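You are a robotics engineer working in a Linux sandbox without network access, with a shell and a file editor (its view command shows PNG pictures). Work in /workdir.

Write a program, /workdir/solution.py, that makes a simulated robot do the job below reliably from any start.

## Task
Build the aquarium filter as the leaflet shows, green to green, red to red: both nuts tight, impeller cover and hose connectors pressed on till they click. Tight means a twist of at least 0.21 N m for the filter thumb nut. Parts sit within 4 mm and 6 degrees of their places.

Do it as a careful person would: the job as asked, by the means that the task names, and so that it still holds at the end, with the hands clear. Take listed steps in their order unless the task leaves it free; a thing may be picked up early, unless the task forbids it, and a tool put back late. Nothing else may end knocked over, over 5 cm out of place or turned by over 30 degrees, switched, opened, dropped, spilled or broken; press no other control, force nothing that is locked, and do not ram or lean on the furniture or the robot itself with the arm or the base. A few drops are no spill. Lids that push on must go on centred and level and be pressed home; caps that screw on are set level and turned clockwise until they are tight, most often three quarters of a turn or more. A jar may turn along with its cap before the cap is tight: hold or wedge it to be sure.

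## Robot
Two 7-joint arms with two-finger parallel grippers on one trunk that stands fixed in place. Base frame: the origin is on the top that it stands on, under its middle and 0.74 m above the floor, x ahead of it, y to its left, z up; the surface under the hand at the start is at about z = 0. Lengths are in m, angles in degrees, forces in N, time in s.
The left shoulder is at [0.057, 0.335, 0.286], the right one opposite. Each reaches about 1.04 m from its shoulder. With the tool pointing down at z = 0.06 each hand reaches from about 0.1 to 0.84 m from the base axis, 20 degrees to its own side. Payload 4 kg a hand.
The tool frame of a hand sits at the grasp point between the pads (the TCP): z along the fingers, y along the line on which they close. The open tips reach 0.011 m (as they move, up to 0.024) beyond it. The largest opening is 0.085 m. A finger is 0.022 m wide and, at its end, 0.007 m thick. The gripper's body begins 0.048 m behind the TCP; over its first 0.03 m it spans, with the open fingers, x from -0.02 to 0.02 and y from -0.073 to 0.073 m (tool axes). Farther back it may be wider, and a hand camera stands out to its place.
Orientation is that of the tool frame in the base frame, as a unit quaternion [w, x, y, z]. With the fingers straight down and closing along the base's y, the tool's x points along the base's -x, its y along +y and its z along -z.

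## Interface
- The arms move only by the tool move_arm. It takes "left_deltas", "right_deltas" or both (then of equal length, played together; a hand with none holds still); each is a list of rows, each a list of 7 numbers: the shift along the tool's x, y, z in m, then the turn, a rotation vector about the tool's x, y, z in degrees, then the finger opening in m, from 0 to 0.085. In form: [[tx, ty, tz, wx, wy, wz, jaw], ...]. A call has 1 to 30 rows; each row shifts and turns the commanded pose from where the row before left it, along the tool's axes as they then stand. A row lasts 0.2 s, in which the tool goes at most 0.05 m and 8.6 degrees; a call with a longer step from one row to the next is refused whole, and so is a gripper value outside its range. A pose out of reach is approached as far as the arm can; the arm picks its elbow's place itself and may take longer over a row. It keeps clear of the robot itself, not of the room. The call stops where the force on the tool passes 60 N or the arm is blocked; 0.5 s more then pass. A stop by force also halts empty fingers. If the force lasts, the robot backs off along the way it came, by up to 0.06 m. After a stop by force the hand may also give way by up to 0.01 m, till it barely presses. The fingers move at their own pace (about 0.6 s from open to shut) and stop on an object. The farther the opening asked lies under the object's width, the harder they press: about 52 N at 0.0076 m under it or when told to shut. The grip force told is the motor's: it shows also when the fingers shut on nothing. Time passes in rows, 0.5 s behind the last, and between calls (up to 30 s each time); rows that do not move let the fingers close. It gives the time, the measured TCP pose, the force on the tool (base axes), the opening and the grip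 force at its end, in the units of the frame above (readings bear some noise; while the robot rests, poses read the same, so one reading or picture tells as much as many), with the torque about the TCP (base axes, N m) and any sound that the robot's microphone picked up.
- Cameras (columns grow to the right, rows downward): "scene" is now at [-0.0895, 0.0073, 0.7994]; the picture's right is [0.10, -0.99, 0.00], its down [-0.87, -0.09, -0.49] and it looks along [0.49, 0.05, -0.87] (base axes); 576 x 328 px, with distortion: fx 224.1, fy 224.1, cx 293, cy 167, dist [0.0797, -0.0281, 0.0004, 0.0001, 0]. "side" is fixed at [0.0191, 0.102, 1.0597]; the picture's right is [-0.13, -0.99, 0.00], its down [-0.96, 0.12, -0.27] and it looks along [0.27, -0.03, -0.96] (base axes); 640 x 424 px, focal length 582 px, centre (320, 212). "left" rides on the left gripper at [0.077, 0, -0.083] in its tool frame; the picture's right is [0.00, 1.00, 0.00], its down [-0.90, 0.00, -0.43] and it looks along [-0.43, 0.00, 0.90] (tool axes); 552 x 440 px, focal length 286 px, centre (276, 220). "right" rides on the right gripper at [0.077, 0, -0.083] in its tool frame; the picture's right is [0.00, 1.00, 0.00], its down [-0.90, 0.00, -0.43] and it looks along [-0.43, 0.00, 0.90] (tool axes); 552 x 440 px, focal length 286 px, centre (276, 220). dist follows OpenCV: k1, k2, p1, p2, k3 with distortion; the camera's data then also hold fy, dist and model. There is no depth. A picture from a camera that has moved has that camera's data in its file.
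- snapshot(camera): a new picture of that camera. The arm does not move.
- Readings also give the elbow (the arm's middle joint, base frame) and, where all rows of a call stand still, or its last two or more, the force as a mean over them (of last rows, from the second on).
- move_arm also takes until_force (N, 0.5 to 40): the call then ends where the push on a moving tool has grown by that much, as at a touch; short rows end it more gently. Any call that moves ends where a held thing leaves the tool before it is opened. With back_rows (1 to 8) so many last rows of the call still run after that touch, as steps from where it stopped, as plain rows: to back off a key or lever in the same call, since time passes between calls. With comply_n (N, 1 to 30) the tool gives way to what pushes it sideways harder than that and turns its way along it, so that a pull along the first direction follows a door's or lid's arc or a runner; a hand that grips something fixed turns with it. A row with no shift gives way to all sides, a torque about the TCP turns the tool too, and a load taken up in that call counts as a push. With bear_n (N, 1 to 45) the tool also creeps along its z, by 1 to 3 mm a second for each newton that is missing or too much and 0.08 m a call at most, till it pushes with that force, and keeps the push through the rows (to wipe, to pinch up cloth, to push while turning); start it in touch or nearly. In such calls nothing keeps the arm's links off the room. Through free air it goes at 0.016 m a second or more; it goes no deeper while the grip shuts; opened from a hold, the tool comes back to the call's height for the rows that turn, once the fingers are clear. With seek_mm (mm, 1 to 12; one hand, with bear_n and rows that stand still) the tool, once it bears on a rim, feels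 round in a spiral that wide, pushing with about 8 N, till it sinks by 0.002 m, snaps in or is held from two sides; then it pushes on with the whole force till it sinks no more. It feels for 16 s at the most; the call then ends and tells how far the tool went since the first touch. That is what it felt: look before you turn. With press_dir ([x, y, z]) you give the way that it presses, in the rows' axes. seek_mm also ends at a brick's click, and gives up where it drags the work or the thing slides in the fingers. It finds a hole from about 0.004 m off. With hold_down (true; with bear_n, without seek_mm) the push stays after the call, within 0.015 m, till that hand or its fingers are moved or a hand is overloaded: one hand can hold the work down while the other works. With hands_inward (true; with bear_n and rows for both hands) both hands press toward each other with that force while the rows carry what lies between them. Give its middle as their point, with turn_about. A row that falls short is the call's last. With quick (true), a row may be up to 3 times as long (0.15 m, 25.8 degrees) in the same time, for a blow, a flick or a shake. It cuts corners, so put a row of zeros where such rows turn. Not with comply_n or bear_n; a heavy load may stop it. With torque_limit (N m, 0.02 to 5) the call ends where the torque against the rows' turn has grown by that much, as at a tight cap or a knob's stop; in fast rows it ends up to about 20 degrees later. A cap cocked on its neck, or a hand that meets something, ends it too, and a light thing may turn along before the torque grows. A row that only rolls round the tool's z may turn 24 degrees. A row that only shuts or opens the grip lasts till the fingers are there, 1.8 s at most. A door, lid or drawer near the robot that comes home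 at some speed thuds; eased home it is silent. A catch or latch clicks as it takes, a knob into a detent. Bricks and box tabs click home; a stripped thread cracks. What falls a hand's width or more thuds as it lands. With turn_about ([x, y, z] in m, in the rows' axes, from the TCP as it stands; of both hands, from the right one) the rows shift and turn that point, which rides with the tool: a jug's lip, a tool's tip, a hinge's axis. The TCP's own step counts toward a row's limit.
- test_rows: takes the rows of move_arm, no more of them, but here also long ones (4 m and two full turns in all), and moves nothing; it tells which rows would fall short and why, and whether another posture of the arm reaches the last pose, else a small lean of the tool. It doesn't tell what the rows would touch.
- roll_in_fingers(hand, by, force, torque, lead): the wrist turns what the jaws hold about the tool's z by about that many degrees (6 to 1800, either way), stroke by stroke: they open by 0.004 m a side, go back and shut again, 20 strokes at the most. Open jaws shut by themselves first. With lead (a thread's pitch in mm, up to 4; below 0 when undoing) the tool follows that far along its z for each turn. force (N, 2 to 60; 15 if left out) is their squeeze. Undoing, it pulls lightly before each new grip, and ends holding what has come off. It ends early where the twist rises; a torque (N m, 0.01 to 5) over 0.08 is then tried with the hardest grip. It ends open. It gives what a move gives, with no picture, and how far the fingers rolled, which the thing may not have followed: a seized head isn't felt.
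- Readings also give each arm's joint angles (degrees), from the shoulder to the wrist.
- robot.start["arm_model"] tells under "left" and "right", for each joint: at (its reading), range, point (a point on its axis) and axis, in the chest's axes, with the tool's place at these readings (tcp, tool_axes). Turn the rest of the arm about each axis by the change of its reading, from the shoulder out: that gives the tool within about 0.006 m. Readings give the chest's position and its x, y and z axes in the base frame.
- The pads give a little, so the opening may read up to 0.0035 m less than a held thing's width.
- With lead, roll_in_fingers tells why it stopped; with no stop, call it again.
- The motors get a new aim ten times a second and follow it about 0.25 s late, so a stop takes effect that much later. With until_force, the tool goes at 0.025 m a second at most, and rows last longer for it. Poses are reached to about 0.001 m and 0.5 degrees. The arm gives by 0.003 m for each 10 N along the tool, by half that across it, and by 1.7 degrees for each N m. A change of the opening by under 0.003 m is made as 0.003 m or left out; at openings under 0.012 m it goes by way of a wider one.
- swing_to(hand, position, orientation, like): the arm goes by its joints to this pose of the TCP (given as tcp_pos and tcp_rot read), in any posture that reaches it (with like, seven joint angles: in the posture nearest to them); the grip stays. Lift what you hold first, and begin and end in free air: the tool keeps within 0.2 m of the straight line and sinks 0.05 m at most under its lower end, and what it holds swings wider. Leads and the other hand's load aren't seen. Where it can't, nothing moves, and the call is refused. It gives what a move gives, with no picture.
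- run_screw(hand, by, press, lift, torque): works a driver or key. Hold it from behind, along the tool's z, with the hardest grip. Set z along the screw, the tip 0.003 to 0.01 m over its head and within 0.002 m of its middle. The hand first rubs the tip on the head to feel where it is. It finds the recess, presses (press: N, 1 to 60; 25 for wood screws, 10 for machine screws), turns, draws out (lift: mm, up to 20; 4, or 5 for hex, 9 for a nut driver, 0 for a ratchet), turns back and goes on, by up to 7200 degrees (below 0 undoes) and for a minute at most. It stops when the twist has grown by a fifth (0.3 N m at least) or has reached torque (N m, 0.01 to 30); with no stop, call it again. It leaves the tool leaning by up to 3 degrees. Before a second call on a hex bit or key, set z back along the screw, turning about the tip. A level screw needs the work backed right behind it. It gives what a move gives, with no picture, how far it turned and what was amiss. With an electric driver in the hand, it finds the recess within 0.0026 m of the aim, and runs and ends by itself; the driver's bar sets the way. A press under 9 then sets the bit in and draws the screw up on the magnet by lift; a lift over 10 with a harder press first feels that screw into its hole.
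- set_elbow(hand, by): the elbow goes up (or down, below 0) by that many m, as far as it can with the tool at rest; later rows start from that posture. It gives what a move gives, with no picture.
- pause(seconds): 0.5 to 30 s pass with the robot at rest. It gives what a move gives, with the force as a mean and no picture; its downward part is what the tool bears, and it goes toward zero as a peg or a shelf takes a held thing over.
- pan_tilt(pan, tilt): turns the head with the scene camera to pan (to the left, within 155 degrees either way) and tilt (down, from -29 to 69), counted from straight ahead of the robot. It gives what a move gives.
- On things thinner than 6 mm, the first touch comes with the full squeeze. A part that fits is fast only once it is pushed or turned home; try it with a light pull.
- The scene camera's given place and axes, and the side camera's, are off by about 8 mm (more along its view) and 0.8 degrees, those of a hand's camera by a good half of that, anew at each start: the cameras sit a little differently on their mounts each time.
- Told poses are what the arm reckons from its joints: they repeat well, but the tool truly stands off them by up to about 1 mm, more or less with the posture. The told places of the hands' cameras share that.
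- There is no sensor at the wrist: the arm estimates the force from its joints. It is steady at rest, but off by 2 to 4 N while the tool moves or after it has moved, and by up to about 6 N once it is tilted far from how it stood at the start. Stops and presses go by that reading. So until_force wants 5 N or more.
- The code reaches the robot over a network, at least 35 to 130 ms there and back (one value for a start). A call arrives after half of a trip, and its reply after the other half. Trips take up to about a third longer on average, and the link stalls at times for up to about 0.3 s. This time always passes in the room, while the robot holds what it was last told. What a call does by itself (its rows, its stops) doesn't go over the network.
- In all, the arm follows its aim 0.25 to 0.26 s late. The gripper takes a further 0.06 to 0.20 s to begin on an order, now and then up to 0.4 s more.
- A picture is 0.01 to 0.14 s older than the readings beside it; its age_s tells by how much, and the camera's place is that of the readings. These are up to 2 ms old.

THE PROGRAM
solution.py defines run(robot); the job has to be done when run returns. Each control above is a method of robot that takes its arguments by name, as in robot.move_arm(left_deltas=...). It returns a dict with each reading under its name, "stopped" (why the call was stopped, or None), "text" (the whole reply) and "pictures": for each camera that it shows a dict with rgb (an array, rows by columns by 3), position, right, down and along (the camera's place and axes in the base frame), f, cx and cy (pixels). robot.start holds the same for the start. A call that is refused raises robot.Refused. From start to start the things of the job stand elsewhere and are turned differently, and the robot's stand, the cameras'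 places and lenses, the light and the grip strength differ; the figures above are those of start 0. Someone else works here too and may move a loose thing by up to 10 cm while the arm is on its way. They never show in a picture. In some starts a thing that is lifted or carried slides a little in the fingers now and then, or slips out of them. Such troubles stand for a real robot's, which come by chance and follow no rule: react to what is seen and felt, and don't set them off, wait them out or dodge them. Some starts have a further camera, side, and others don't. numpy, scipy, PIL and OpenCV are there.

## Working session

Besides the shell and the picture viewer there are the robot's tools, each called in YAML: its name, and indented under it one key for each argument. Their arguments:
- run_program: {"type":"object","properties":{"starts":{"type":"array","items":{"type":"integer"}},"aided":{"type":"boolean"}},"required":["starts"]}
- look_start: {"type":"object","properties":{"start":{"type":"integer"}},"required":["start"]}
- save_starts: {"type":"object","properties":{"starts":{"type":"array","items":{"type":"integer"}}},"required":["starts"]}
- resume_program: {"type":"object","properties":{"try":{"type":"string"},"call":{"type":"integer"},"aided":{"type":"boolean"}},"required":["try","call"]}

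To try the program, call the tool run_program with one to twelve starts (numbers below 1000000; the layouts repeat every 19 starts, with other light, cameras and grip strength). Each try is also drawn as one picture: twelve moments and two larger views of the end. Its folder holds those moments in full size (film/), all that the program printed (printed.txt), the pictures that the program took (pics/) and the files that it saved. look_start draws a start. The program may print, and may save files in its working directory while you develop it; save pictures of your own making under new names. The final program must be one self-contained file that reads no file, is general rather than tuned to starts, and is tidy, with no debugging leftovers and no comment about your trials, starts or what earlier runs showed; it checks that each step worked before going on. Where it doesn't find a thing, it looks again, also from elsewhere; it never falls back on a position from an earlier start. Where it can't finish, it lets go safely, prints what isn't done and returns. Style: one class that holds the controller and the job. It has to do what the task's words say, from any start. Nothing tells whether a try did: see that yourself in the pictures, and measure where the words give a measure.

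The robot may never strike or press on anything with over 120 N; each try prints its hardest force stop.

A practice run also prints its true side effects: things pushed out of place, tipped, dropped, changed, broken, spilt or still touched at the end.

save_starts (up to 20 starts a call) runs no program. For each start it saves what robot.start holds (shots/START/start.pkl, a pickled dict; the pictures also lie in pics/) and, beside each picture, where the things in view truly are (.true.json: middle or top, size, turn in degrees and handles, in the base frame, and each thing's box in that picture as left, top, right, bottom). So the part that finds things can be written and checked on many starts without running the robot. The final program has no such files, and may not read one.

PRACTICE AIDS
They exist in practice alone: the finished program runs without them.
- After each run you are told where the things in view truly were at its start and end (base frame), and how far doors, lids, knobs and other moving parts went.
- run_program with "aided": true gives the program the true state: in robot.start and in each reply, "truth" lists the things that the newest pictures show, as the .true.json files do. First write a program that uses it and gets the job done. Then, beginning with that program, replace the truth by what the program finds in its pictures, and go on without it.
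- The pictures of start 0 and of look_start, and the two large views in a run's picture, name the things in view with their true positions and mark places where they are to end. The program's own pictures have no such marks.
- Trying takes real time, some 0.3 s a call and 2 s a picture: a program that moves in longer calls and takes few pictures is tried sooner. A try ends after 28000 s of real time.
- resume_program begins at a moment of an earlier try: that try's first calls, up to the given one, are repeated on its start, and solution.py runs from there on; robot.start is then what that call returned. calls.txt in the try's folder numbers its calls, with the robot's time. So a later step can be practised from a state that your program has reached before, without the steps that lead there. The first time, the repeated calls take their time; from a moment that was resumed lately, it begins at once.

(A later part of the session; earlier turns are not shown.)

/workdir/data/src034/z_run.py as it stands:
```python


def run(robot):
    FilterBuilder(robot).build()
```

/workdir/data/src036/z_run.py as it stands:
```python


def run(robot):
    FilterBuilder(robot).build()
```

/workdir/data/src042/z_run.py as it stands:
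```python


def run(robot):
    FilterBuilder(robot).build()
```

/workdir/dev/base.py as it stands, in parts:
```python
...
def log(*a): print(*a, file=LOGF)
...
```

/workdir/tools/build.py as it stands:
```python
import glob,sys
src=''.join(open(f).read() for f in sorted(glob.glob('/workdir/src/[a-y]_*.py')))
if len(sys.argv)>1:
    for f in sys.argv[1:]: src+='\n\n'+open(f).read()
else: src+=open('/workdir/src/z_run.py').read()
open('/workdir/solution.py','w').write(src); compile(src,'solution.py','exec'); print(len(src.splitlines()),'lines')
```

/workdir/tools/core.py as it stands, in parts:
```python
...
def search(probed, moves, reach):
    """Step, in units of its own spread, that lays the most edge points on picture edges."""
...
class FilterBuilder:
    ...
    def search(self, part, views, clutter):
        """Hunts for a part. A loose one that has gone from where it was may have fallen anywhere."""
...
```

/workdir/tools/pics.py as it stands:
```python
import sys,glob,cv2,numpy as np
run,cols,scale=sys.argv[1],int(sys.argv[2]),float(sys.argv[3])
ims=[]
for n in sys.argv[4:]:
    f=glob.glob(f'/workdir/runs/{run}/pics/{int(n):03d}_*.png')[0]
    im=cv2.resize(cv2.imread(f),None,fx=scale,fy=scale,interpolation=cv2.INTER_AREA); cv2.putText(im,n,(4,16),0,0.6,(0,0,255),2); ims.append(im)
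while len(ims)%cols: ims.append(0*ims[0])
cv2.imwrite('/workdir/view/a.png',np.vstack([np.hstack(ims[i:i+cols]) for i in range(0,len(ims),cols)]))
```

View /workdir/view/a.png

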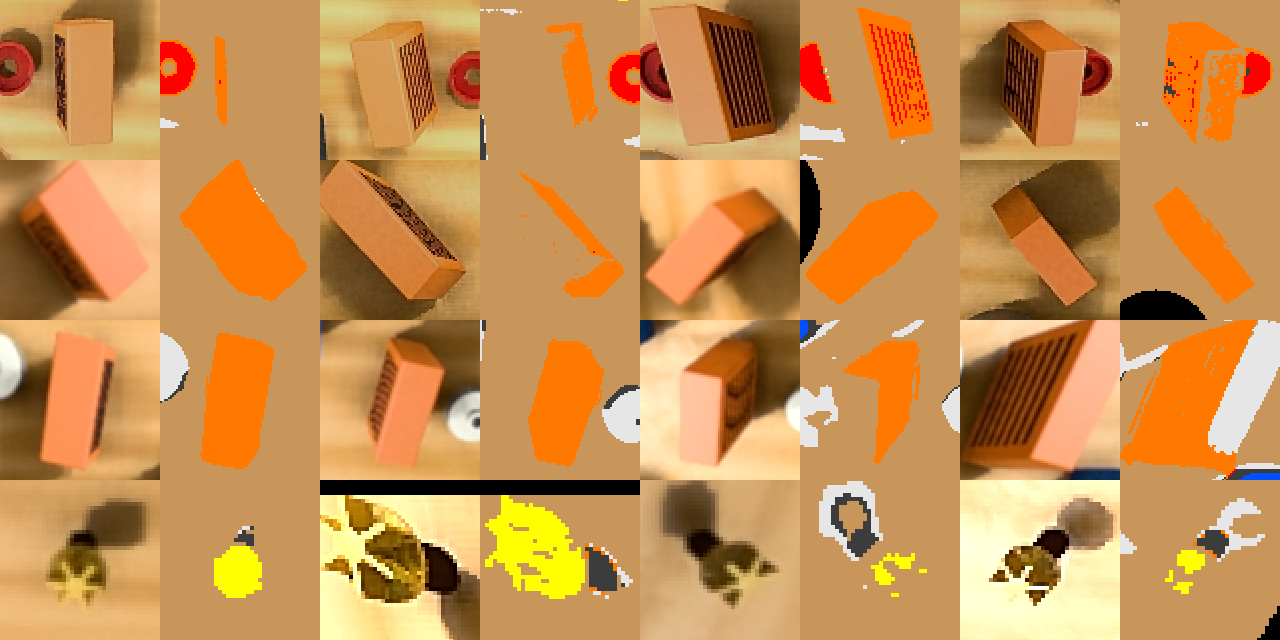

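```bash
cd /workdir && python3 - <<'EOF'
import glob,re,numpy as np
for name,u0 in (('black',-78.85),('blue ',-25.4),('carbo',24)):
    L=[]
    for f in sorted(glob.glob('runs/03[0-5]*/log.txt')+glob.glob('runs/04*/log.txt')):
        for l in open(f):
            if l.startswith('FINAL'):
                m=re.search(name+r'\((\S+) (\S+) (\S+) t',l)
                if m and abs(float(m[3])-51)<3: L.append((float(m[1])-u0,float(m[2]),f[5:8]))
    a=np.array([x[:2] for x in L]); d=np.hypot(*a.T)
    print(name,len(L),'u mean %.2f sd %.2f  v sd %.2f'%(a[:,0].mean(),a[:,0].std(),a[:,1].std()),[(round(L[k][0],1),L[k][1],L[k][2]) for k in np.argsort(-d)[:6]])
EOF
ls runs/042_start1037/pics | grep png | sed -n 23,50p | tr '\n' ' '; grep -n "FINAL" dev/base.py | head -3
```

```text
black 40 u mean 0.73 sd 0.70  v sd 1.37 [(1.9, 2.7, '035'), (0.9, 2.9, '041'), (2.0, -1.7, '031'), (0.8, -2.4, '030'), (1.8, -1.7, '041'), (1.0, -2.2, '030')]
blue  40 u mean -0.30 sd 1.38  v sd 0.94 [(4.4, 0.6, '031'), (-2.8, -2.0, '035'), (1.7, -2.2, '041'), (2.4, 1.4, '031'), (-1.8, 1.7, '041'), (1.5, -1.7, '030')]
carbo 40 u mean 0.27 sd 0.80  v sd 0.67 [(-1.2, 1.5, '030'), (1.3, -1.3, '041'), (1.1, -1.4, '031'), (-1.0, -1.4, '030'), (-1.2, 1.1, '030'), (1.1, 1.1, '041')]
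081_left.png 084_left.png 102_left.png 106_left.png 109_left.png 113_left.png 118_left.png 124_left.png 129_left.png 135_left.png 141_left.png 144_left.png 151_left.png 156_left.png 159_left.png 169_left.png 174_left.png 178_left.png 184_left.png 189_left.png 201_right.png 205_right.png 211_right.png 216_right.png 219_right.png 236_right.png 239_right.png 246_right.png 
```

```bash
cd /workdir && python3 tools/pics.py 042_start1037 3 0.8 159 169 174 178 184 189 && python3 tools/build.py && rm -rf data/src043 && cp -r src data/src043; awk 'length>128' solution.py
```

```text
2167 lines
```

View /workdir/view/a.png

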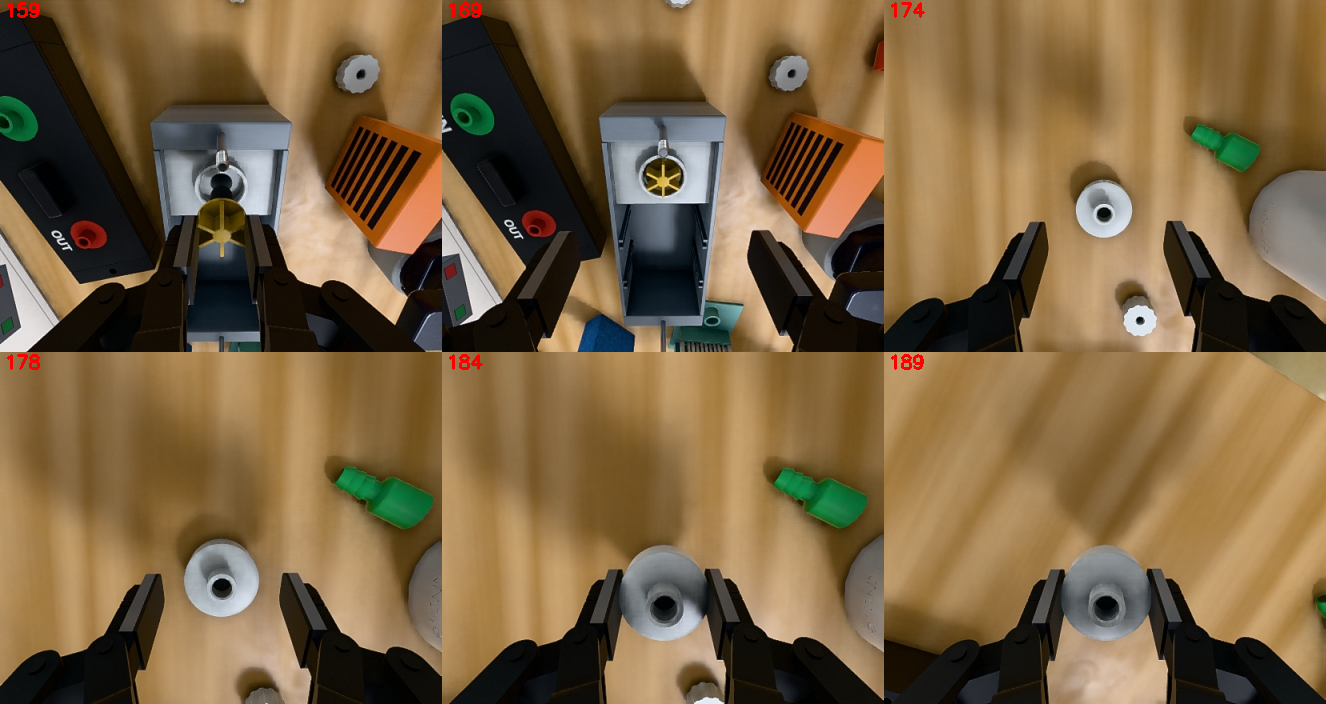

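run_program:
  starts: [1043,1044,1045,1046,1047,1048,1049,1050,1051,1052,1053,1054]

```text
start 1043: the program ran to its end; ended at 1644 s after 682 calls; force stops 0; side effects: none; picture: runs/043_start1043/film.png
truly, at the start (base frame, m): filter case middle [0.242, 0.049, 0.06], turned -4.0 degrees; filter impeller middle [0.361, 0.139, 0.022], turned -48.0 degrees; filter grid middle [0.202, 0.272, 0.05], turned -91.0 degrees; filter grid middle [0.202, 0.227, 0.05], turned -91.0 degrees; black filter foam middle [0.442, 0.214, 0.045], turned 115.0 degrees; blue filter foam middle [0.271, -0.098, 0.045], turned -90.0 degrees; carbon cartridge middle [0.19, -0.183, 0.045], turned -103.0 degrees; filter lid middle [0.46, -0.192, 0.028], turned -89.0 degrees; impeller cover middle [0.167, -0.251, 0.017], turned -15.0 degrees; filter thumb nut middle [0.27, -0.275, 0.009], turned 14.0 degrees; filter thumb nut middle [0.266, -0.353, 0.009], turned -159.0 degrees; green hose connector middle [0.177, -0.043, 0.011], turned -41.0 degrees; red hose connector middle [0.304, -0.198, 0.011], turned 175.0 degrees; aquarium filter leaflet middle [0.629, 0.008, 0.133], turned -92.0 degrees
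truly, at the end (base frame, m): filter case middle [0.242, 0.05, 0.06], turned -4.0 degrees; filter impeller middle [0.312, 0.046, 0.054], turned -123.0 degrees; filter grid middle [0.242, 0.05, 0.051], turned 176.0 degrees; filter grid middle [0.189, 0.053, 0.051], turned 176.0 degrees; black filter foam middle [0.165, 0.057, 0.051], turned 177.0 degrees; blue filter foam middle [0.217, 0.051, 0.051], turned -4.0 degrees; carbon cartridge middle [0.266, 0.049, 0.051], turned -4.0 degrees; filter lid middle [0.241, 0.05, 0.098], turned -4.0 degrees; impeller cover middle [0.312, 0.045, 0.077], turned -102.0 degrees; filter thumb nut middle [0.351, 0.043, 0.114], turned -37.0 degrees; filter thumb nut middle [0.132, 0.057, 0.114], turned -57.0 degrees; green hose connector middle [0.183, 0.054, 0.13], turned -136.0 degrees; red hose connector middle [0.299, 0.046, 0.13], turned 86.0 degrees; drip stand middle [0.202, 0.224, 0.013], turned -90.0 degrees

start 1044: the program ran to its end; ended at 2100 s after 851 calls; force stops 0; side effects: none; picture: runs/043_start1044/film.png
truly, at the start (base frame, m): filter case middle [0.28, -0.03, 0.06], turned -82.0 degrees; filter impeller middle [0.39, 0.129, 0.022], turned 165.0 degrees; filter grid middle [0.152, 0.242, 0.05], turned -64.0 degrees; filter grid middle [0.171, 0.201, 0.05], turned -64.0 degrees; black filter foam middle [0.473, 0.241, 0.045], turned -34.0 degrees; blue filter foam middle [0.401, -0.037, 0.045], turned 108.0 degrees; carbon cartridge middle [0.139, -0.019, 0.045], turned -48.0 degrees; filter lid middle [0.445, -0.226, 0.028], turned 90.0 degrees; impeller cover middle [0.256, -0.304, 0.017], turned -62.0 degrees; filter thumb nut middle [0.321, -0.279, 0.009], turned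 -3.0 degrees; filter thumb nut middle [0.181, -0.205, 0.009], turned -133.0 degrees; green hose connector middle [0.273, -0.209, 0.011], turned -97.0 degrees; red hose connector middle [0.232, -0.417, 0.011], turned -99.0 degrees; aquarium filter leaflet middle [0.636, -0.027, 0.133], turned -89.0 degrees; mailer leaflet middle [0.861, -0.12, 0.133], turned 90.0 degrees
truly, at the end (base frame, m): filter case middle [0.281, -0.029, 0.06], turned -83.0 degrees; filter impeller middle [0.291, -0.099, 0.054], turned 98.0 degrees; filter grid middle [0.281, -0.03, 0.051], turned 97.0 degrees; filter grid middle [0.274, 0.022, 0.051], turned 97.0 degrees; black filter foam middle [0.272, 0.048, 0.051], turned -83.0 degrees; blue filter foam middle [0.278, -0.003, 0.051], turned 98.0 degrees; carbon cartridge middle [0.284, -0.052, 0.051], turned -82.0 degrees; filter lid middle [0.282, -0.029, 0.098], turned -83.0 degrees; impeller cover middle [0.29, -0.099, 0.077], turned -60.0 degrees; filter thumb nut middle [0.267, 0.08, 0.114], turned 50.0 degrees; filter thumb nut middle [0.295, -0.138, 0.114], turned -83.0 degrees; green hose connector middle [0.274, 0.029, 0.13], turned -26.0 degrees; red hose connector middle [0.289, -0.086, 0.13], turned -64.0 degrees; drip stand middle [0.173, 0.197, 0.013], turned -64.0 degrees; aquarium filter leaflet middle [0.636, -0.027, 0.133], turned -89.0 degrees

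start 1045: the program ran to its end; ended at 2145 s after 861 calls; force stops 0; side effects: none; picture: runs/043_start1045/film.png
truly, at the start (base frame, m): filter case middle [0.309, 0.07, 0.06], turned -89.0 degrees; filter impeller middle [0.166, 0.185, 0.022], turned 175.0 degrees; filter grid middle [0.282, 0.359, 0.05], turned -102.0 degrees; filter grid middle [0.273, 0.315, 0.05], turned -102.0 degrees; black filter foam middle [0.45, 0.264, 0.045], turned -62.0 degrees; blue filter foam middle [0.441, 0.169, 0.045], turned -152.0 degrees; carbon cartridge middle [0.456, 0.374, 0.045], turned 159.0 degrees; filter lid middle [0.44, -0.038, 0.028], turned 100.0 degrees; impeller cover middle [0.247, -0.113, 0.017], turned -145.0 degrees; filter thumb nut middle [0.228, -0.203, 0.009], turned 85.0 degrees; filter thumb nut middle [0.262, -0.269, 0.009], turned -164.0 degrees; green hose connector middle [0.367, -0.205, 0.011], turned -158.0 degrees; red hose connector middle [0.211, -0.326, 0.011], turned -21.0 degrees; aquarium filter leaflet middle [0.623, 0.018, 0.133], turned -91.0 degrees; drip stand middle [0.272, 0.311, 0.013], turned -102.0 degrees; fountain crown middle [0.385, 0.468, 0.01], turned -90.0 degrees
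truly, at the end (base frame, m): filter case middle [0.309, 0.071, 0.06], turned -89.0 degrees; filter impeller middle [0.31, 0.001, 0.054], turned -149.0 degrees; filter grid middle [0.308, 0.123, 0.051], turned -89.0 degrees; filter grid middle [0.309, 0.07, 0.051], turned -89.0 degrees; black filter foam middle [0.308, 0.149, 0.051], turned -89.0 degrees; blue filter foam middle [0.309, 0.097, 0.051], turned 91.0 degrees; carbon cartridge middle [0.309, 0.046, 0.051], turned 92.0 degrees; filter lid middle [0.308, 0.071, 0.098], turned -89.0 degrees; impeller cover middle [0.31, 0.0, 0.077], turned -20.0 degrees; filter thumb nut middle [0.311, -0.039, 0.114], turned 121.0 degrees; filter thumb nut middle [0.306, 0.181, 0.114], turned 77.0 degrees; green hose connector middle [0.308, 0.129, 0.13], turned -7.0 degrees; red hose connector middle [0.309, 0.013, 0.13], turned -30.0 degrees; drip stand middle [0.272, 0.31, 0.013], turned -102.0 degrees; aquarium filter leaflet middle [0.623, 0.018, 0.133], turned -91.0 degrees; fountain crown middle [0.385, 0.468, 0.01], turned -90.0 degrees

start 1046: the program ran to its end; ended at 2060 s after 1027 calls; force stops 0; side effects: none; picture: runs/043_start1046/film.png
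truly, at the start (base frame, m): filter case middle [0.291, 0.065, 0.06], turned -89.0 degrees; filter impeller middle [0.207, -0.013, 0.022], turned 136.0 degrees; filter grid middle [0.263, 0.361, 0.05], turned -81.0 degrees; filter grid middle [0.27, 0.317, 0.05], turned -81.0 degrees; black filter foam middle [0.406, 0.393, 0.045], turned 120.0 degrees; blue filter foam middle [0.398, 0.157, 0.045], turned 81.0 degrees; carbon cartridge middle [0.11, 0.106, 0.045], turned 48.0 degrees; filter lid middle [0.429, -0.032, 0.028], turned -95.0 degrees; impeller cover middle [0.322, -0.132, 0.017], turned 176.0 degrees; filter thumb nut middle [0.115, -0.02, 0.009], turned 50.0 degrees; filter thumb nut middle [0.387, -0.227, 0.009], turned 167.0 degrees; green hose connector middle [0.053, -0.151, 0.011], turned -51.0 degrees; red hose connector middle [0.112, -0.081, 0.011], turned -179.0 degrees; fountain tower middle [0.42, 0.67, 0.077], turned -90.0 degrees; small fountain tier middle [0.405, 0.56, 0.017], turned -90.0 degrees; fountain crown middle [0.385, 0.468, 0.01], turned -90.0 degrees
truly, at the end (base frame, m): filter case middle [0.292, 0.066, 0.06], turned -90.0 degrees; filter impeller middle [0.292, -0.004, 0.054], turned 30.0 degrees; filter grid middle [0.292, 0.119, 0.051], turned -90.0 degrees; filter grid middle [0.292, 0.065, 0.051], turned -90.0 degrees; black filter foam middle [0.293, 0.143, 0.051], turned 91.0 degrees; blue filter foam middle [0.291, 0.09, 0.051], turned 90.0 degrees; carbon cartridge middle [0.291, 0.044, 0.051], turned 90.0 degrees; filter lid middle [0.292, 0.065, 0.098], turned -90.0 degrees; impeller cover middle [0.292, -0.004, 0.077], turned 177.0 degrees; filter thumb nut middle [0.292, 0.176, 0.114], turned 121.0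 degrees; filter thumb nut middle [0.292, -0.044, 0.114], turned -155.0 degrees; green hose connector middle [0.292, 0.123, 0.13], turned -8.0 degrees; red hose connector middle [0.292, 0.007, 0.131], turned 153.0 degrees; drip stand middle [0.271, 0.312, 0.013], turned -81.0 degrees; aquarium filter leaflet middle [0.633, 0.017, 0.133], turned -87.0 degrees

start 1047: the program ran to its end; ended at 1748 s after 792 calls; force stops 0; side effects: none; picture: runs/043_start1047/film.png
truly, at the start (base frame, m): filter case middle [0.059, -0.687, 0.06], turned 64.0 degrees; filter impeller middle [0.227, -0.084, 0.022], turned 83.0 degrees; filter grid middle [0.112, -0.142, 0.05], turned -78.0 degrees; filter grid middle [0.122, -0.186, 0.05], turned -78.0 degrees; black filter foam middle [0.329, -0.08, 0.045], turned -89.0 degrees; blue filter foam middle [0.505, -0.119, 0.045], turned 104.0 degrees; carbon cartridge middle [0.37, -0.295, 0.045], turned 76.0 degrees; filter lid middle [0.397, -0.518, 0.028], turned -94.0 degrees; impeller cover middle [0.176, -0.503, 0.017], turned 56.0 degrees; filter thumb nut middle [0.307, -0.602, 0.009], turned 50.0 degrees; filter thumb nut middle [0.247, -0.677, 0.009], turned -49.0 degrees; green hose connector middle [0.186, -0.413, 0.011], turned 161.0 degrees; red hose connector middle [0.433, -0.691, 0.011], turned -32.0 degrees; aquarium filter leaflet middle [0.575, -0.4, 0.133], turned -91.0 degrees; fountain crown middle [0.335, 0.018, 0.01], turned -90.0 degrees; small fountain tier middle [0.355, 0.11, 0.017], turned -90.0 degrees
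truly, at the end (base frame, m): filter case middle [0.059, -0.687, 0.06], turned 63.0 degrees; filter impeller middle [0.092, -0.624, 0.054], turned -58.0 degrees; filter grid middle [0.06, -0.687, 0.051], turned 62.0 degrees; filter grid middle [0.035, -0.733, 0.051], turned 63.0 degrees; black filter foam middle [0.025, -0.756, 0.051], turned 62.0 degrees; blue filter foam middle [0.047, -0.711, 0.051], turned 62.0 degrees; carbon cartridge middle [0.07, -0.667, 0.051], turned -117.0 degrees; filter lid middle [0.06, -0.688, 0.098], turned 62.0 degrees; impeller cover middle [0.092, -0.625, 0.077], turned -92.0 degrees; filter thumb nut middle [0.009, -0.785, 0.114], turned 67.0 degrees; filter thumb nut middle [0.11, -0.59, 0.114], turned -36.0 degrees; green hose connector middle [0.033, -0.74, 0.13], turned 42.0 degrees; red hose connector middle [0.086, -0.637, 0.13], turned 174.0 degrees

start 1048: the program ran to its end; ended at 1329 s after 550 calls; force stops 0; side effects: none; picture: runs/043_start1048/film.png
truly, at the start (base frame, m): filter case middle [0.221, 0.062, 0.06], turned -26.0 degrees; filter impeller middle [0.485, 0.314, 0.022], turned 89.0 degrees; filter grid middle [0.221, 0.334, 0.05], turned -84.0 degrees; filter grid middle [0.226, 0.289, 0.05], turned -84.0 degrees; black filter foam middle [0.38, 0.303, 0.045], turned -95.0 degrees; blue filter foam middle [0.358, 0.196, 0.045], turned -100.0 degrees; carbon cartridge middle [0.477, 0.145, 0.045], turned 28.0 degrees; filter lid middle [0.453, -0.074, 0.028], turned -84.0 degrees; impeller cover middle [0.19, -0.099, 0.017], turned 43.0 degrees; filter thumb nut middle [0.267, -0.111, 0.009], turned 94.0 degrees; filter thumb nut middle [0.318, -0.092, 0.009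], turned -2.0 degrees; green hose connector middle [0.158, -0.223, 0.011], turned 59.0 degrees; red hose connector middle [0.355, -0.318, 0.011], turned -43.0 degrees; aquarium filter leaflet middle [0.641, 0.057, 0.133], turned -91.0 degrees; drip stand middle [0.226, 0.285, 0.013], turned -84.0 degrees; fountain crown middle [0.385, 0.468, 0.01], turned -90.0 degrees
truly, at the end (base frame, m): filter case middle [0.22, 0.062, 0.06], turned -27.0 degrees; filter grid middle [0.221, 0.061, 0.051], turned -27.0 degrees; filter grid middle [0.174, 0.085, 0.051], turned -27.0 degrees; black filter foam middle [0.152, 0.098, 0.051], turned -26.0 degrees; blue filter foam middle [0.199, 0.072, 0.051], turned -27.0 degrees; carbon cartridge middle [0.242, 0.05, 0.051], turned 153.0 degrees; filter lid middle [0.221, 0.062, 0.098], turned -27.0 degrees; impeller cover middle [0.283, 0.03, 0.077], turned 49.0 degrees; filter thumb nut middle [0.122, 0.111, 0.114], turned 113.0 degrees; filter thumb nut middle [0.319, 0.012, 0.114], turned -53.0 degrees; green hose connector middle [0.169, 0.088, 0.13], turned -57.0 degrees; red hose connector middle [0.273, 0.036, 0.13], turned 4.0 degrees; drip stand middle [0.226, 0.285, 0.013], turned -84.0 degrees

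start 1049: the program ran to its end; ended at 1523 s after 647 calls; force stops 0; side effects: none; picture: runs/043_start1049/film.png
truly, at the start (base frame, m): filter case middle [0.272, -0.102, 0.06], turned -91.0 degrees; filter impeller middle [0.298, 0.055, 0.012], turned 10.0 degrees; filter grid middle [0.247, 0.185, 0.05], turned -55.0 degrees; filter grid middle [0.273, 0.148, 0.05], turned -55.0 degrees; black filter foam middle [0.408, 0.116, 0.045], turned -159.0 degrees; blue filter foam middle [0.488, 0.031, 0.045], turned -165.0 degrees; carbon cartridge middle [0.396, 0.006, 0.045], turned 74.0 degrees; filter lid middle [0.444, -0.189, 0.028], turned -90.0 degrees; impeller cover middle [0.117, -0.234, 0.017], turned 139.0 degrees; filter thumb nut middle [0.337, -0.395, 0.009], turned -172.0 degrees; filter thumb nut middle [0.221, -0.336, 0.009], turned -156.0 degrees; green hose connector middle [0.423, -0.411, 0.012], turned -35.0 degrees; red hose connector middle [0.275, -0.464, 0.011], turned -24.0 degrees; aquarium filter leaflet middle [0.639, -0.115, 0.133], turned -91.0 degrees
truly, at the end (base frame, m): filter case middle [0.271, -0.102, 0.06], turned -91.0 degrees; filter impeller middle [0.269, -0.173, 0.054], turned 30.0 degrees; filter grid middle [0.272, -0.05, 0.051], turned -91.0 degrees; filter grid middle [0.271, -0.104, 0.051], turned -91.0 degrees; black filter foam middle [0.272, -0.024, 0.051], turned 89.0 degrees; blue filter foam middle [0.273, -0.075, 0.051], turned -92.0 degrees; carbon cartridge middle [0.271, -0.126, 0.051], turned 89.0 degrees; filter lid middle [0.272, -0.102, 0.098], turned -91.0 degrees; impeller cover middle [0.269, -0.173, 0.077], turned 49.0 degrees; filter thumb nut middle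 [0.269, -0.212, 0.115], turned 176.0 degrees; filter thumb nut middle [0.273, 0.008, 0.114], turned -116.0 degrees; green hose connector middle [0.273, -0.045, 0.13], turned -30.0 degrees; red hose connector middle [0.27, -0.16, 0.13], turned 90.0 degrees; drip stand middle [0.275, 0.144, 0.013], turned -55.0 degrees; aquarium filter leaflet middle [0.639, -0.115, 0.133], turned -91.0 degrees; fountain motor base middle [0.32, 0.67, 0.051], turned -90.0 degrees

start 1050: the program ran to its end; ended at 1857 s after 736 calls; force stops 0; side effects: none; picture: runs/043_start1050/film.png
truly, at the start (base frame, m): filter case middle [0.192, -0.03, 0.06], turned -82.0 degrees; filter impeller middle [0.021, 0.163, 0.022], turned -97.0 degrees; filter grid middle [0.219, 0.234, 0.05], turned -106.0 degrees; filter grid middle [0.206, 0.191, 0.05], turned -106.0 degrees; black filter foam middle [0.397, 0.201, 0.045], turned 109.0 degrees; blue filter foam middle [0.298, 0.34, 0.045], turned 121.0 degrees; carbon cartridge middle [0.321, 0.033, 0.045], turned -97.0 degrees; filter lid middle [0.352, -0.132, 0.028], turned -89.0 degrees; impeller cover middle [0.073, -0.12, 0.017], turned 110.0 degrees; filter thumb nut middle [0.175, -0.225, 0.009], turned 77.0 degrees; filter thumb nut middle [0.286, -0.303, 0.009], turned -136.0 degrees; green hose connector middle [0.064, -0.232, 0.011], turned -13.0 degrees; red hose connector middle [0.223, -0.317, 0.011], turned 170.0 degrees; aquarium filter leaflet middle [0.533, -0.06, 0.133], turned -88.0 degrees; mailer leaflet middle [0.761, -0.07, 0.133], turned 90.0 degrees
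truly, at the end (base frame, m): filter case middle [0.193, -0.028, 0.06], turned -83.0 degrees; filter impeller middle [0.202, -0.098, 0.054], turned -143.0 degrees; filter grid middle [0.187, 0.023, 0.051], turned -83.0 degrees; filter grid middle [0.193, -0.029, 0.051], turned -83.0 degrees; black filter foam middle [0.184, 0.05, 0.051], turned 97.0 degrees; blue filter foam middle [0.189, -0.005, 0.051], turned 96.0 degrees; carbon cartridge middle [0.197, -0.052, 0.051], turned -83.0 degrees; filter lid middle [0.192, -0.028, 0.098], turned -83.0 degrees; impeller cover middle [0.202, -0.098, 0.077], turned 118.0 degrees; filter thumb nut middle [0.207, -0.137, 0.114], turned 130.0 degrees; filter thumb nut middle [0.18, 0.081, 0.114], turned -155.0 degrees; green hose connector middle [0.185, 0.03, 0.13], turned 36.0 degrees; red hose connector middle [0.199, -0.085, 0.13], turned -1.0 degrees; drip stand middle [0.205, 0.187, 0.013], turned -106.0 degrees; aquarium filter leaflet middle [0.533, -0.06, 0.133], turned -88.0 degrees

start 1051: the program ran to its end; ended at 1328 s after 594 calls; force stops 0; side effects: none; picture: runs/043_start1051/film.png
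truly, at the start (base frame, m): filter case middle [0.298, -0.017, 0.06], turned -97.0 degrees; filter impeller middle [0.155, 0.107, 0.022], turned 110.0 degrees; filter grid middle [0.243, 0.319, 0.05], turned -102.0 degrees; filter grid middle [0.233, 0.275, 0.05], turned -102.0 degrees; black filter foam middle [0.464, 0.392, 0.045], turned 71.0 degrees; blue filter foam middle [0.397, 0.184, 0.045], turned -12.0 degrees; carbon cartridge middle [0.148, -0.015, 0.045], turned 120.0 degrees; filter lid middle [0.439, -0.056, 0.028], turned 89.0 degrees; impeller cover middle [0.06, -0.078, 0.017], turned -101.0 degrees; filter thumb nut middle [0.329, 0.142, 0.009], turned 4.0 degrees; filter thumb nut middle [0.308, -0.199, 0.009], turned 27.0 degrees; green hose connector middle [0.319, -0.266, 0.011], turned -160.0 degrees; red hose connector middle [0.367, -0.332, 0.011], turned 140.0 degrees; drip stand middle [0.232, 0.27, 0.013], turned -102.0 degrees; fountain crown middle [0.385, 0.418, 0.01], turned -90.0 degrees; aquarium filter leaflet middle [0.625, -0.022, 0.133], turned -86.0 degrees
truly, at the end (base frame, m): filter case middle [0.298, -0.016, 0.06], turned -97.0 degrees; filter impeller middle [0.289, -0.086, 0.054], turned 143.0 degrees; filter grid middle [0.304, 0.036, 0.051], turned -97.0 degrees; filter grid middle [0.298, -0.017, 0.051], turned -97.0 degrees; black filter foam middle [0.308, 0.062, 0.051], turned -97.0 degrees; blue filter foam middle [0.299, 0.011, 0.051], turned -96.0 degrees; carbon cartridge middle [0.295, -0.04, 0.051], turned 83.0 degrees; filter lid middle [0.297, -0.016, 0.098], turned -97.0 degrees; impeller cover middle [0.289, -0.086, 0.077], turned -79.0 degrees; filter thumb nut middle [0.284, -0.125, 0.114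], turned -29.0 degrees; filter thumb nut middle [0.311, 0.093, 0.114], turned 85.0 degrees; green hose connector middle [0.304, 0.041, 0.131], turned -178.0 degrees; red hose connector middle [0.29, -0.073, 0.13], turned 143.0 degrees; drip stand middle [0.232, 0.271, 0.013], turned -102.0 degrees; aquarium filter leaflet middle [0.625, -0.022, 0.133], turned -86.0 degrees

start 1052: the program ran to its end; ended at 1571 s after 651 calls; force stops 0; side effects: none; picture: runs/043_start1052/film.png
truly, at the start (base frame, m): filter case middle [0.282, -0.038, 0.06], turned -89.0 degrees; filter impeller middle [0.286, 0.234, 0.022], turned -158.0 degrees; filter grid middle [0.156, 0.25, 0.05], turned -62.0 degrees; filter grid middle [0.177, 0.211, 0.05], turned -62.0 degrees; black filter foam middle [0.411, 0.242, 0.045], turned 74.0 degrees; blue filter foam middle [0.404, 0.138, 0.045], turned -95.0 degrees; carbon cartridge middle [0.473, 0.048, 0.045], turned 103.0 degrees; filter lid middle [0.432, -0.126, 0.028], turned 72.0 degrees; impeller cover middle [0.094, -0.069, 0.017], turned 65.0 degrees; filter thumb nut middle [0.179, -0.131, 0.009], turned -26.0 degrees; filter thumb nut middle [0.409, -0.323, 0.009], turned -124.0 degrees; green hose connector middle [0.23, -0.267, 0.011], turned -34.0 degrees; red hose connector middle [0.159, -0.298, 0.011], turned -64.0 degrees; aquarium filter leaflet middle [0.631, -0.032, 0.133], turned -91.0 degrees; fountain crown middle [0.385, 0.368, 0.01], turned -90.0 degrees; drip stand middle [0.179, 0.207, 0.013], turned -62.0 degrees
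truly, at the end (base frame, m): filter case middle [0.281, -0.037, 0.06], turned -89.0 degrees; filter impeller middle [0.283, -0.107, 0.054], turned 31.0 degrees; filter grid middle [0.28, 0.014, 0.051], turned 91.0 degrees; filter grid middle [0.281, -0.038, 0.051], turned 91.0 degrees; black filter foam middle [0.281, 0.04, 0.051], turned -88.0 degrees; blue filter foam middle [0.28, -0.011, 0.051], turned 91.0 degrees; carbon cartridge middle [0.282, -0.059, 0.051], turned 91.0 degrees; filter lid middle [0.282, -0.037, 0.098], turned -89.0 degrees; impeller cover middle [0.283, -0.108, 0.077], turned 66.0 degrees; filter thumb nut middle [0.279, 0.073, 0.114], turned 143.0 degrees; filter thumb nut middle [0.283, -0.147, 0.114], turned -150.0 degrees; green hose connector middle [0.281, 0.021, 0.13], turned -28.0 degrees; red hose connector middle [0.283, -0.095, 0.13], turned 94.0 degrees; drip stand middle [0.179, 0.207, 0.013], turned -62.0 degrees; aquarium filter leaflet middle [0.631, -0.032, 0.133], turned -91.0 degrees

start 1053: the program ran to its end; ended at 1448 s after 597 calls; force stops 0; side effects: none; picture: runs/043_start1053/film.png
truly, at the start (base frame, m): filter case middle [0.177, -0.155, 0.06], turned -108.0 degrees; filter impeller middle [0.402, 0.121, 0.022], turned 111.0 degrees; filter grid middle [0.238, 0.185, 0.05], turned -86.0 degrees; filter grid middle [0.242, 0.14, 0.05], turned -86.0 degrees; black filter foam middle [0.115, 0.051, 0.045], turned -23.0 degrees; blue filter foam middle [0.399, -0.051, 0.045], turned 6.0 degrees; carbon cartridge middle [0.412, 0.194, 0.045], turned -78.0 degrees; filter lid middle [0.382, -0.266, 0.028], turned -79.0 degrees; impeller cover middle [0.14, -0.344, 0.017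], turned 90.0 degrees; filter thumb nut middle [0.21, -0.33, 0.009], turned -49.0 degrees; filter thumb nut middle [0.264, -0.363, 0.009], turned -25.0 degrees; green hose connector middle [0.166, -0.449, 0.011], turned -124.0 degrees; red hose connector middle [0.292, -0.422, 0.011], turned -4.0 degrees; aquarium filter leaflet middle [0.579, -0.073, 0.133], turned -91.0 degrees; mailer leaflet middle [0.811, -0.17, 0.133], turned 90.0 degrees; drip stand middle [0.242, 0.136, 0.013], turned -86.0 degrees
truly, at the end (base frame, m): filter case middle [0.208, -0.136, 0.06], turned -97.0 degrees; filter impeller middle [0.199, -0.207, 0.054], turned 83.0 degrees; filter grid middle [0.208, -0.138, 0.051], turned -97.0 degrees; filter grid middle [0.215, -0.084, 0.051], turned -97.0 degrees; black filter foam middle [0.218, -0.059, 0.051], turned -97.0 degrees; blue filter foam middle [0.211, -0.111, 0.051], turned -98.0 degrees; carbon cartridge middle [0.205, -0.16, 0.051], turned -97.0 degrees; filter lid middle [0.208, -0.135, 0.098], turned -97.0 degrees; impeller cover middle [0.199, -0.206, 0.077], turned -7.0 degrees; filter thumb nut middle [0.222, -0.027, 0.114], turned -14.0 degrees; filter thumb nut middle [0.194, -0.245, 0.114], turned 11.0 degrees; green hose connector middle [0.216, -0.078, 0.13], turned 82.0 degrees; red hose connector middle [0.201, -0.193, 0.13], turned -8.0 degrees; drip stand middle [0.242, 0.136, 0.013], turned -86.0 degrees; fountain motor base middle [0.27, 0.67, 0.051], turned -90.0 degrees; aquarium filter leaflet middle [0.579, -0.073, 0.133], turned -91.0 degrees

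start 1054: the program ran to its end; ended at 1357 s after 560 calls; force stops 0; side effects: none; picture: runs/043_start1054/film.png
truly, at the start (base frame, m): filter case middle [0.299, -0.12, 0.06], turned -80.0 degrees; filter impeller middle [0.254, 0.103, 0.022], turned 56.0 degrees; filter grid middle [0.209, 0.263, 0.05], turned -70.0 degrees; filter grid middle [0.225, 0.221, 0.05], turned -70.0 degrees; black filter foam middle [0.535, 0.236, 0.045], turned -95.0 degrees; blue filter foam middle [0.37, 0.19, 0.045], turned 131.0 degrees; carbon cartridge middle [0.446, 0.037, 0.045], turned -48.0 degrees; filter lid middle [0.446, -0.154, 0.028], turned -89.0 degrees; impeller cover middle [0.113, 0.016, 0.017], turned 139.0 degrees; filter thumb nut middle [0.161, -0.129, 0.009], turned 171.0 degrees; filter thumb nut middle [0.344, -0.297, 0.009], turned 164.0 degrees; green hose connector middle [0.268, -0.325, 0.011], turned -79.0 degrees; red hose connector middle [0.27, -0.425, 0.011], turned 97.0 degrees; aquarium filter leaflet middle [0.627, -0.113, 0.133], turned -85.0 degrees
truly, at the end (base frame, m): filter case middle [0.299, -0.121, 0.06], turned -79.0 degrees; filter impeller middle [0.312, -0.19, 0.054], turned -19.0 degrees; filter grid middle [0.29, -0.069, 0.051], turned 101.0 degrees; filter grid middle [0.3, -0.122, 0.051], turned -79.0 degrees; black filter foam middle [0.285, -0.044, 0.051], turned -79.0 degrees; blue filter foam middle [0.293, -0.094, 0.051], turned 100.0 degrees; carbon cartridge middle [0.304, -0.145, 0.051], turned -79.0 degrees; filter lid middle [0.3, -0.121, 0.098], turned -80.0 degrees; impeller cover middle [0.312, -0.19, 0.077], turned 31.0 degrees; filter thumb nut middle [0.319, -0.229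, 0.115], turned -105.0 degrees; filter thumb nut middle [0.279, -0.012, 0.114], turned -112.0 degrees; green hose connector middle [0.289, -0.064, 0.13], turned 40.0 degrees; red hose connector middle [0.31, -0.178, 0.13], turned 121.0 degrees; aquarium filter leaflet middle [0.627, -0.113, 0.133], turned -85.0 degrees; drip stand middle [0.226, 0.218, 0.013], turned -70.0 degrees; fountain motor base middle [0.32, 0.72, 0.051], turned -90.0 degrees
```

```bash
cd /workdir && cmp solution.py runs/043_start1043/solution.py && echo same-as-tried; ls runs/043_start1044 runs/043_start1044/film; sed -n 100,112p runs/043_start1044/calls.txt | cut -c1-200; grep -c roll_in runs/043_*/calls.txt; grep roll_in runs/043_start1044/calls.txt | cut -c1-260; wc -c runs/043_*/printed.txt | tail -13
python3 - <<'EOF'
import numpy as np
# order: case, impeller, grid, grid, black, blue, carbon, lid, cover, nut, nut, green, red
E={1043:[(242,50),(312,46),(242,50),(189,53),(165,57),(217,51),(266,49),(241,50),(312,45),(351,43),(132,57),(183,54),(299,46)],
1044:[(281,-29),(291,-99),(281,-30),(274,22),(272,48),(278,-3),(284,-52),(282,-29),(290,-99),(295,-138),(267,80),(274,29),(289,-86)],
1045:[(309,71),(310,1),(309,70),(308,123),(308,149),(309,97),(309,46),(308,71),(310,0),(311,-39),(306,181),(308,129),(309,13)],
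1046:[(292,66),(292,-4),(292,65),(292,119),(293,143),(291,90),(291,44),(292,65),(292,-4),(292,-44),(292,176),(292,123),(292,7)],
1047:[(59,-687),(92,-624),(60,-687),(35,-733),(25,-756),(47,-711),(70,-667),(60,-688),(92,-625),(110,-590),(9,-785),(33,-740),(86,-637)],
1048:[(220,62),None,(221,61),(174,85),(152,98),(199,72),(242,50),(221,62),(283,30),(319,12),(122,111),(169,88),(273,36)],
1049:[(271,-102),(269,-173),(271,-104),(272,-50),(272,-24),(273,-75),(271,-126),(272,-102),(269,-173),(269,-212),(273,8),(273,-45),(270,-160)],
1050:[(193,-28),(202,-98),(193,-29),(187,23),(184,50),(189,-5),(197,-52),(192,-28),(202,-98),(207,-137),(180,81),(185,30),(199,-85)],
1051:[(298,-16),(289,-86),(298,-17),(304,36),(308,62),(299,11),(295,-40),(297,-16),(289,-86),(284,-125),(311,93),(304,41),(290,-73)],
1052:[(281,-37),(283,-107),(281,-38),(280,14),(281,40),(280,-11),(282,-59),(282,-37),(283,-108),(283,-147),(279,73),(281,21),(283,-95)],
1053:[(208,-136),(199,-207),(208,-138),(215,-84),(218,-59),(211,-111),(205,-160),(208,-135),(199,-206),(194,-245),(222,-27),(216,-78),(201,-193)],
1054:[(299,-121),(312,-190),(300,-122),(290,-69),(285,-44),(293,-94),(304,-145),(300,-121),(312,-190),(319,-229),(279,-12),(289,-64),(310,-178)]}
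N='case imp grid grid black blue carbon lid cover nut nut green red'.split(); U=[0,70.6,1.4,-52.1,-78.85,-25.4,24,0,70.6,110,-110,-58,58]
for s,P in E.items():
    u=np.subtract(P[9],P[10]); u=u/np.linalg.norm(u)
    d=sorted([(round(float(np.linalg.norm(np.subtract(p,P[0])-k*u)),1),n) for p,k,n in zip(P,U,N) if p],reverse=True)
    print(s,d[:3])
EOF
```

```text
same-as-tried
runs/043_start1044:
calls.txt
film
film.png
pics
printed.txt
solution.py

runs/043_start1044/film:
00_0s.png
01_52s.png
02_117s.png
03_203s.png
04_286s.png
05_469s.png
06_667s.png
07_1042s.png
08_1272s.png
09_1492s.png
10_1845s.png
11_2100s.png
100 232.1 s move_arm
101 233.1 s pause
102 233.2 s snapshot
103 233.4 s test_rows
104 236.6 s move_arm
105 238.5 s move_arm
106 239.6 s pause
107 239.7 s snapshot
108 242.1 s move_arm
109 243.1 s pause
110 243.2 s snapshot
111 244.7 s move_arm
112 247.6 s move_arm
runs/043_start1043/calls.txt:6
runs/043_start1044/calls.txt:6
runs/043_start1045/calls.txt:6
runs/043_start1046/calls.txt:6
runs/043_start1047/calls.txt:6
runs/043_start1048/calls.txt:6
runs/043_start1049/calls.txt:6
runs/043_start1050/calls.txt:6
runs/043_start1051/calls.txt:6
runs/043_start1052/calls.txt:6
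runs/043_start1053/calls.txt:6
runs/043_start1054/calls.txt:6
470 1041.9 s roll_in_fingers
472 1115.4 s roll_in_fingers
474 1153.8 s roll_in_fingers
511 1271.8 s roll_in_fingers
513 1345.0 s roll_in_fingers
515 1383.7 s roll_in_fingers
0 runs/043_start1043/printed.txt
0 runs/043_start1044/printed.txt
0 runs/043_start1045/printed.txt
0 runs/043_start1046/printed.txt
0 runs/043_start1047/printed.txt
0 runs/043_start1048/printed.txt
0 runs/043_start1049/printed.txt
0 runs/043_start1050/printed.txt
0 runs/043_start1051/printed.txt
0 runs/043_start1052/printed.txt
0 runs/043_start1053/printed.txt
0 runs/043_start1054/printed.txt
0 total
1043 [(2.6, 'black'), (1.4, 'grid'), (1.2, 'green')]
1044 [(1.6, 'black'), (1.0, 'lid'), (1.0, 'imp')]
1045 [(1.3, 'red'), (1.1, 'carbon'), (1.1, 'black')]
1046 [(2.2, 'carbon'), (2.1, 'black'), (1.7, 'blue')]
1047 [(2.5, 'black'), (1.6, 'green'), (1.5, 'red')]
1048 [(2.5, 'black'), (2.2, 'blue'), (1.3, 'carbon')]
1049 [(2.2, 'blue'), (1.4, 'green'), (1.0, 'lid')]
1050 [(2.4, 'blue'), (1.3, 'red'), (1.1, 'carbon')]
1051 [(2.8, 'blue'), (1.3, 'green'), (1.0, 'red')]
1052 [(2.3, 'black'), (2.1, 'carbon'), (1.1, 'grid')]
1053 [(1.2, 'black'), (1.0, 'lid'), (1.0, 'imp')]
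1054 [(2.5, 'blue'), (1.0, 'lid'), (0.9, 'grid')]
```

```bash
cd /workdir && python3 - <<'EOF'
import cv2,glob,numpy as np
ims=[]
for d in sorted(glob.glob('runs/043_*')):
    im=cv2.imread(sorted(glob.glob(d+'/film/*.png'))[-1]); im=cv2.resize(im,(576,328)); cv2.putText(im,d[-4:],(4,320),0,0.7,(0,0,255),2); ims.append(im)
cv2.imwrite('view/ends043.png',np.vstack([np.hstack(ims[i:i+3]) for i in range(0,12,3)]))
# setbacks: a pause that is not followed by a snapshot is the start of a recovery
rows=[]
for d in sorted(glob.glob('runs/043_*')):
    C=[l.split() for l in open(d+'/calls.txt') if l[0].isdigit()]
    S=[int(a[0]) for a,b in zip(C,C[1:]) if a[3]=='pause' and b[3]!='snapshot']
    print(d[-4:],S)
EOF
ls runs/043_start1048/pics | grep png | sed -n 20,32p | tr '\n' ' '
```

```text
1043 [396, 553]
1044 [173, 215, 539, 745]
1045 [99, 149, 462, 503, 543]
1046 [293, 415, 675, 783]
1047 [287, 606]
1048 []
1049 [283]
1050 [295, 354]
1051 []
1052 [67, 316]
1053 [423]
1054 []
066_left.png 070_left.png 074_left.png 079_left.png 082_left.png 089_left.png 095_left.png 098_left.png 108_left.png 114_left.png 117_left.png 124_left.png 129_left.png 
```

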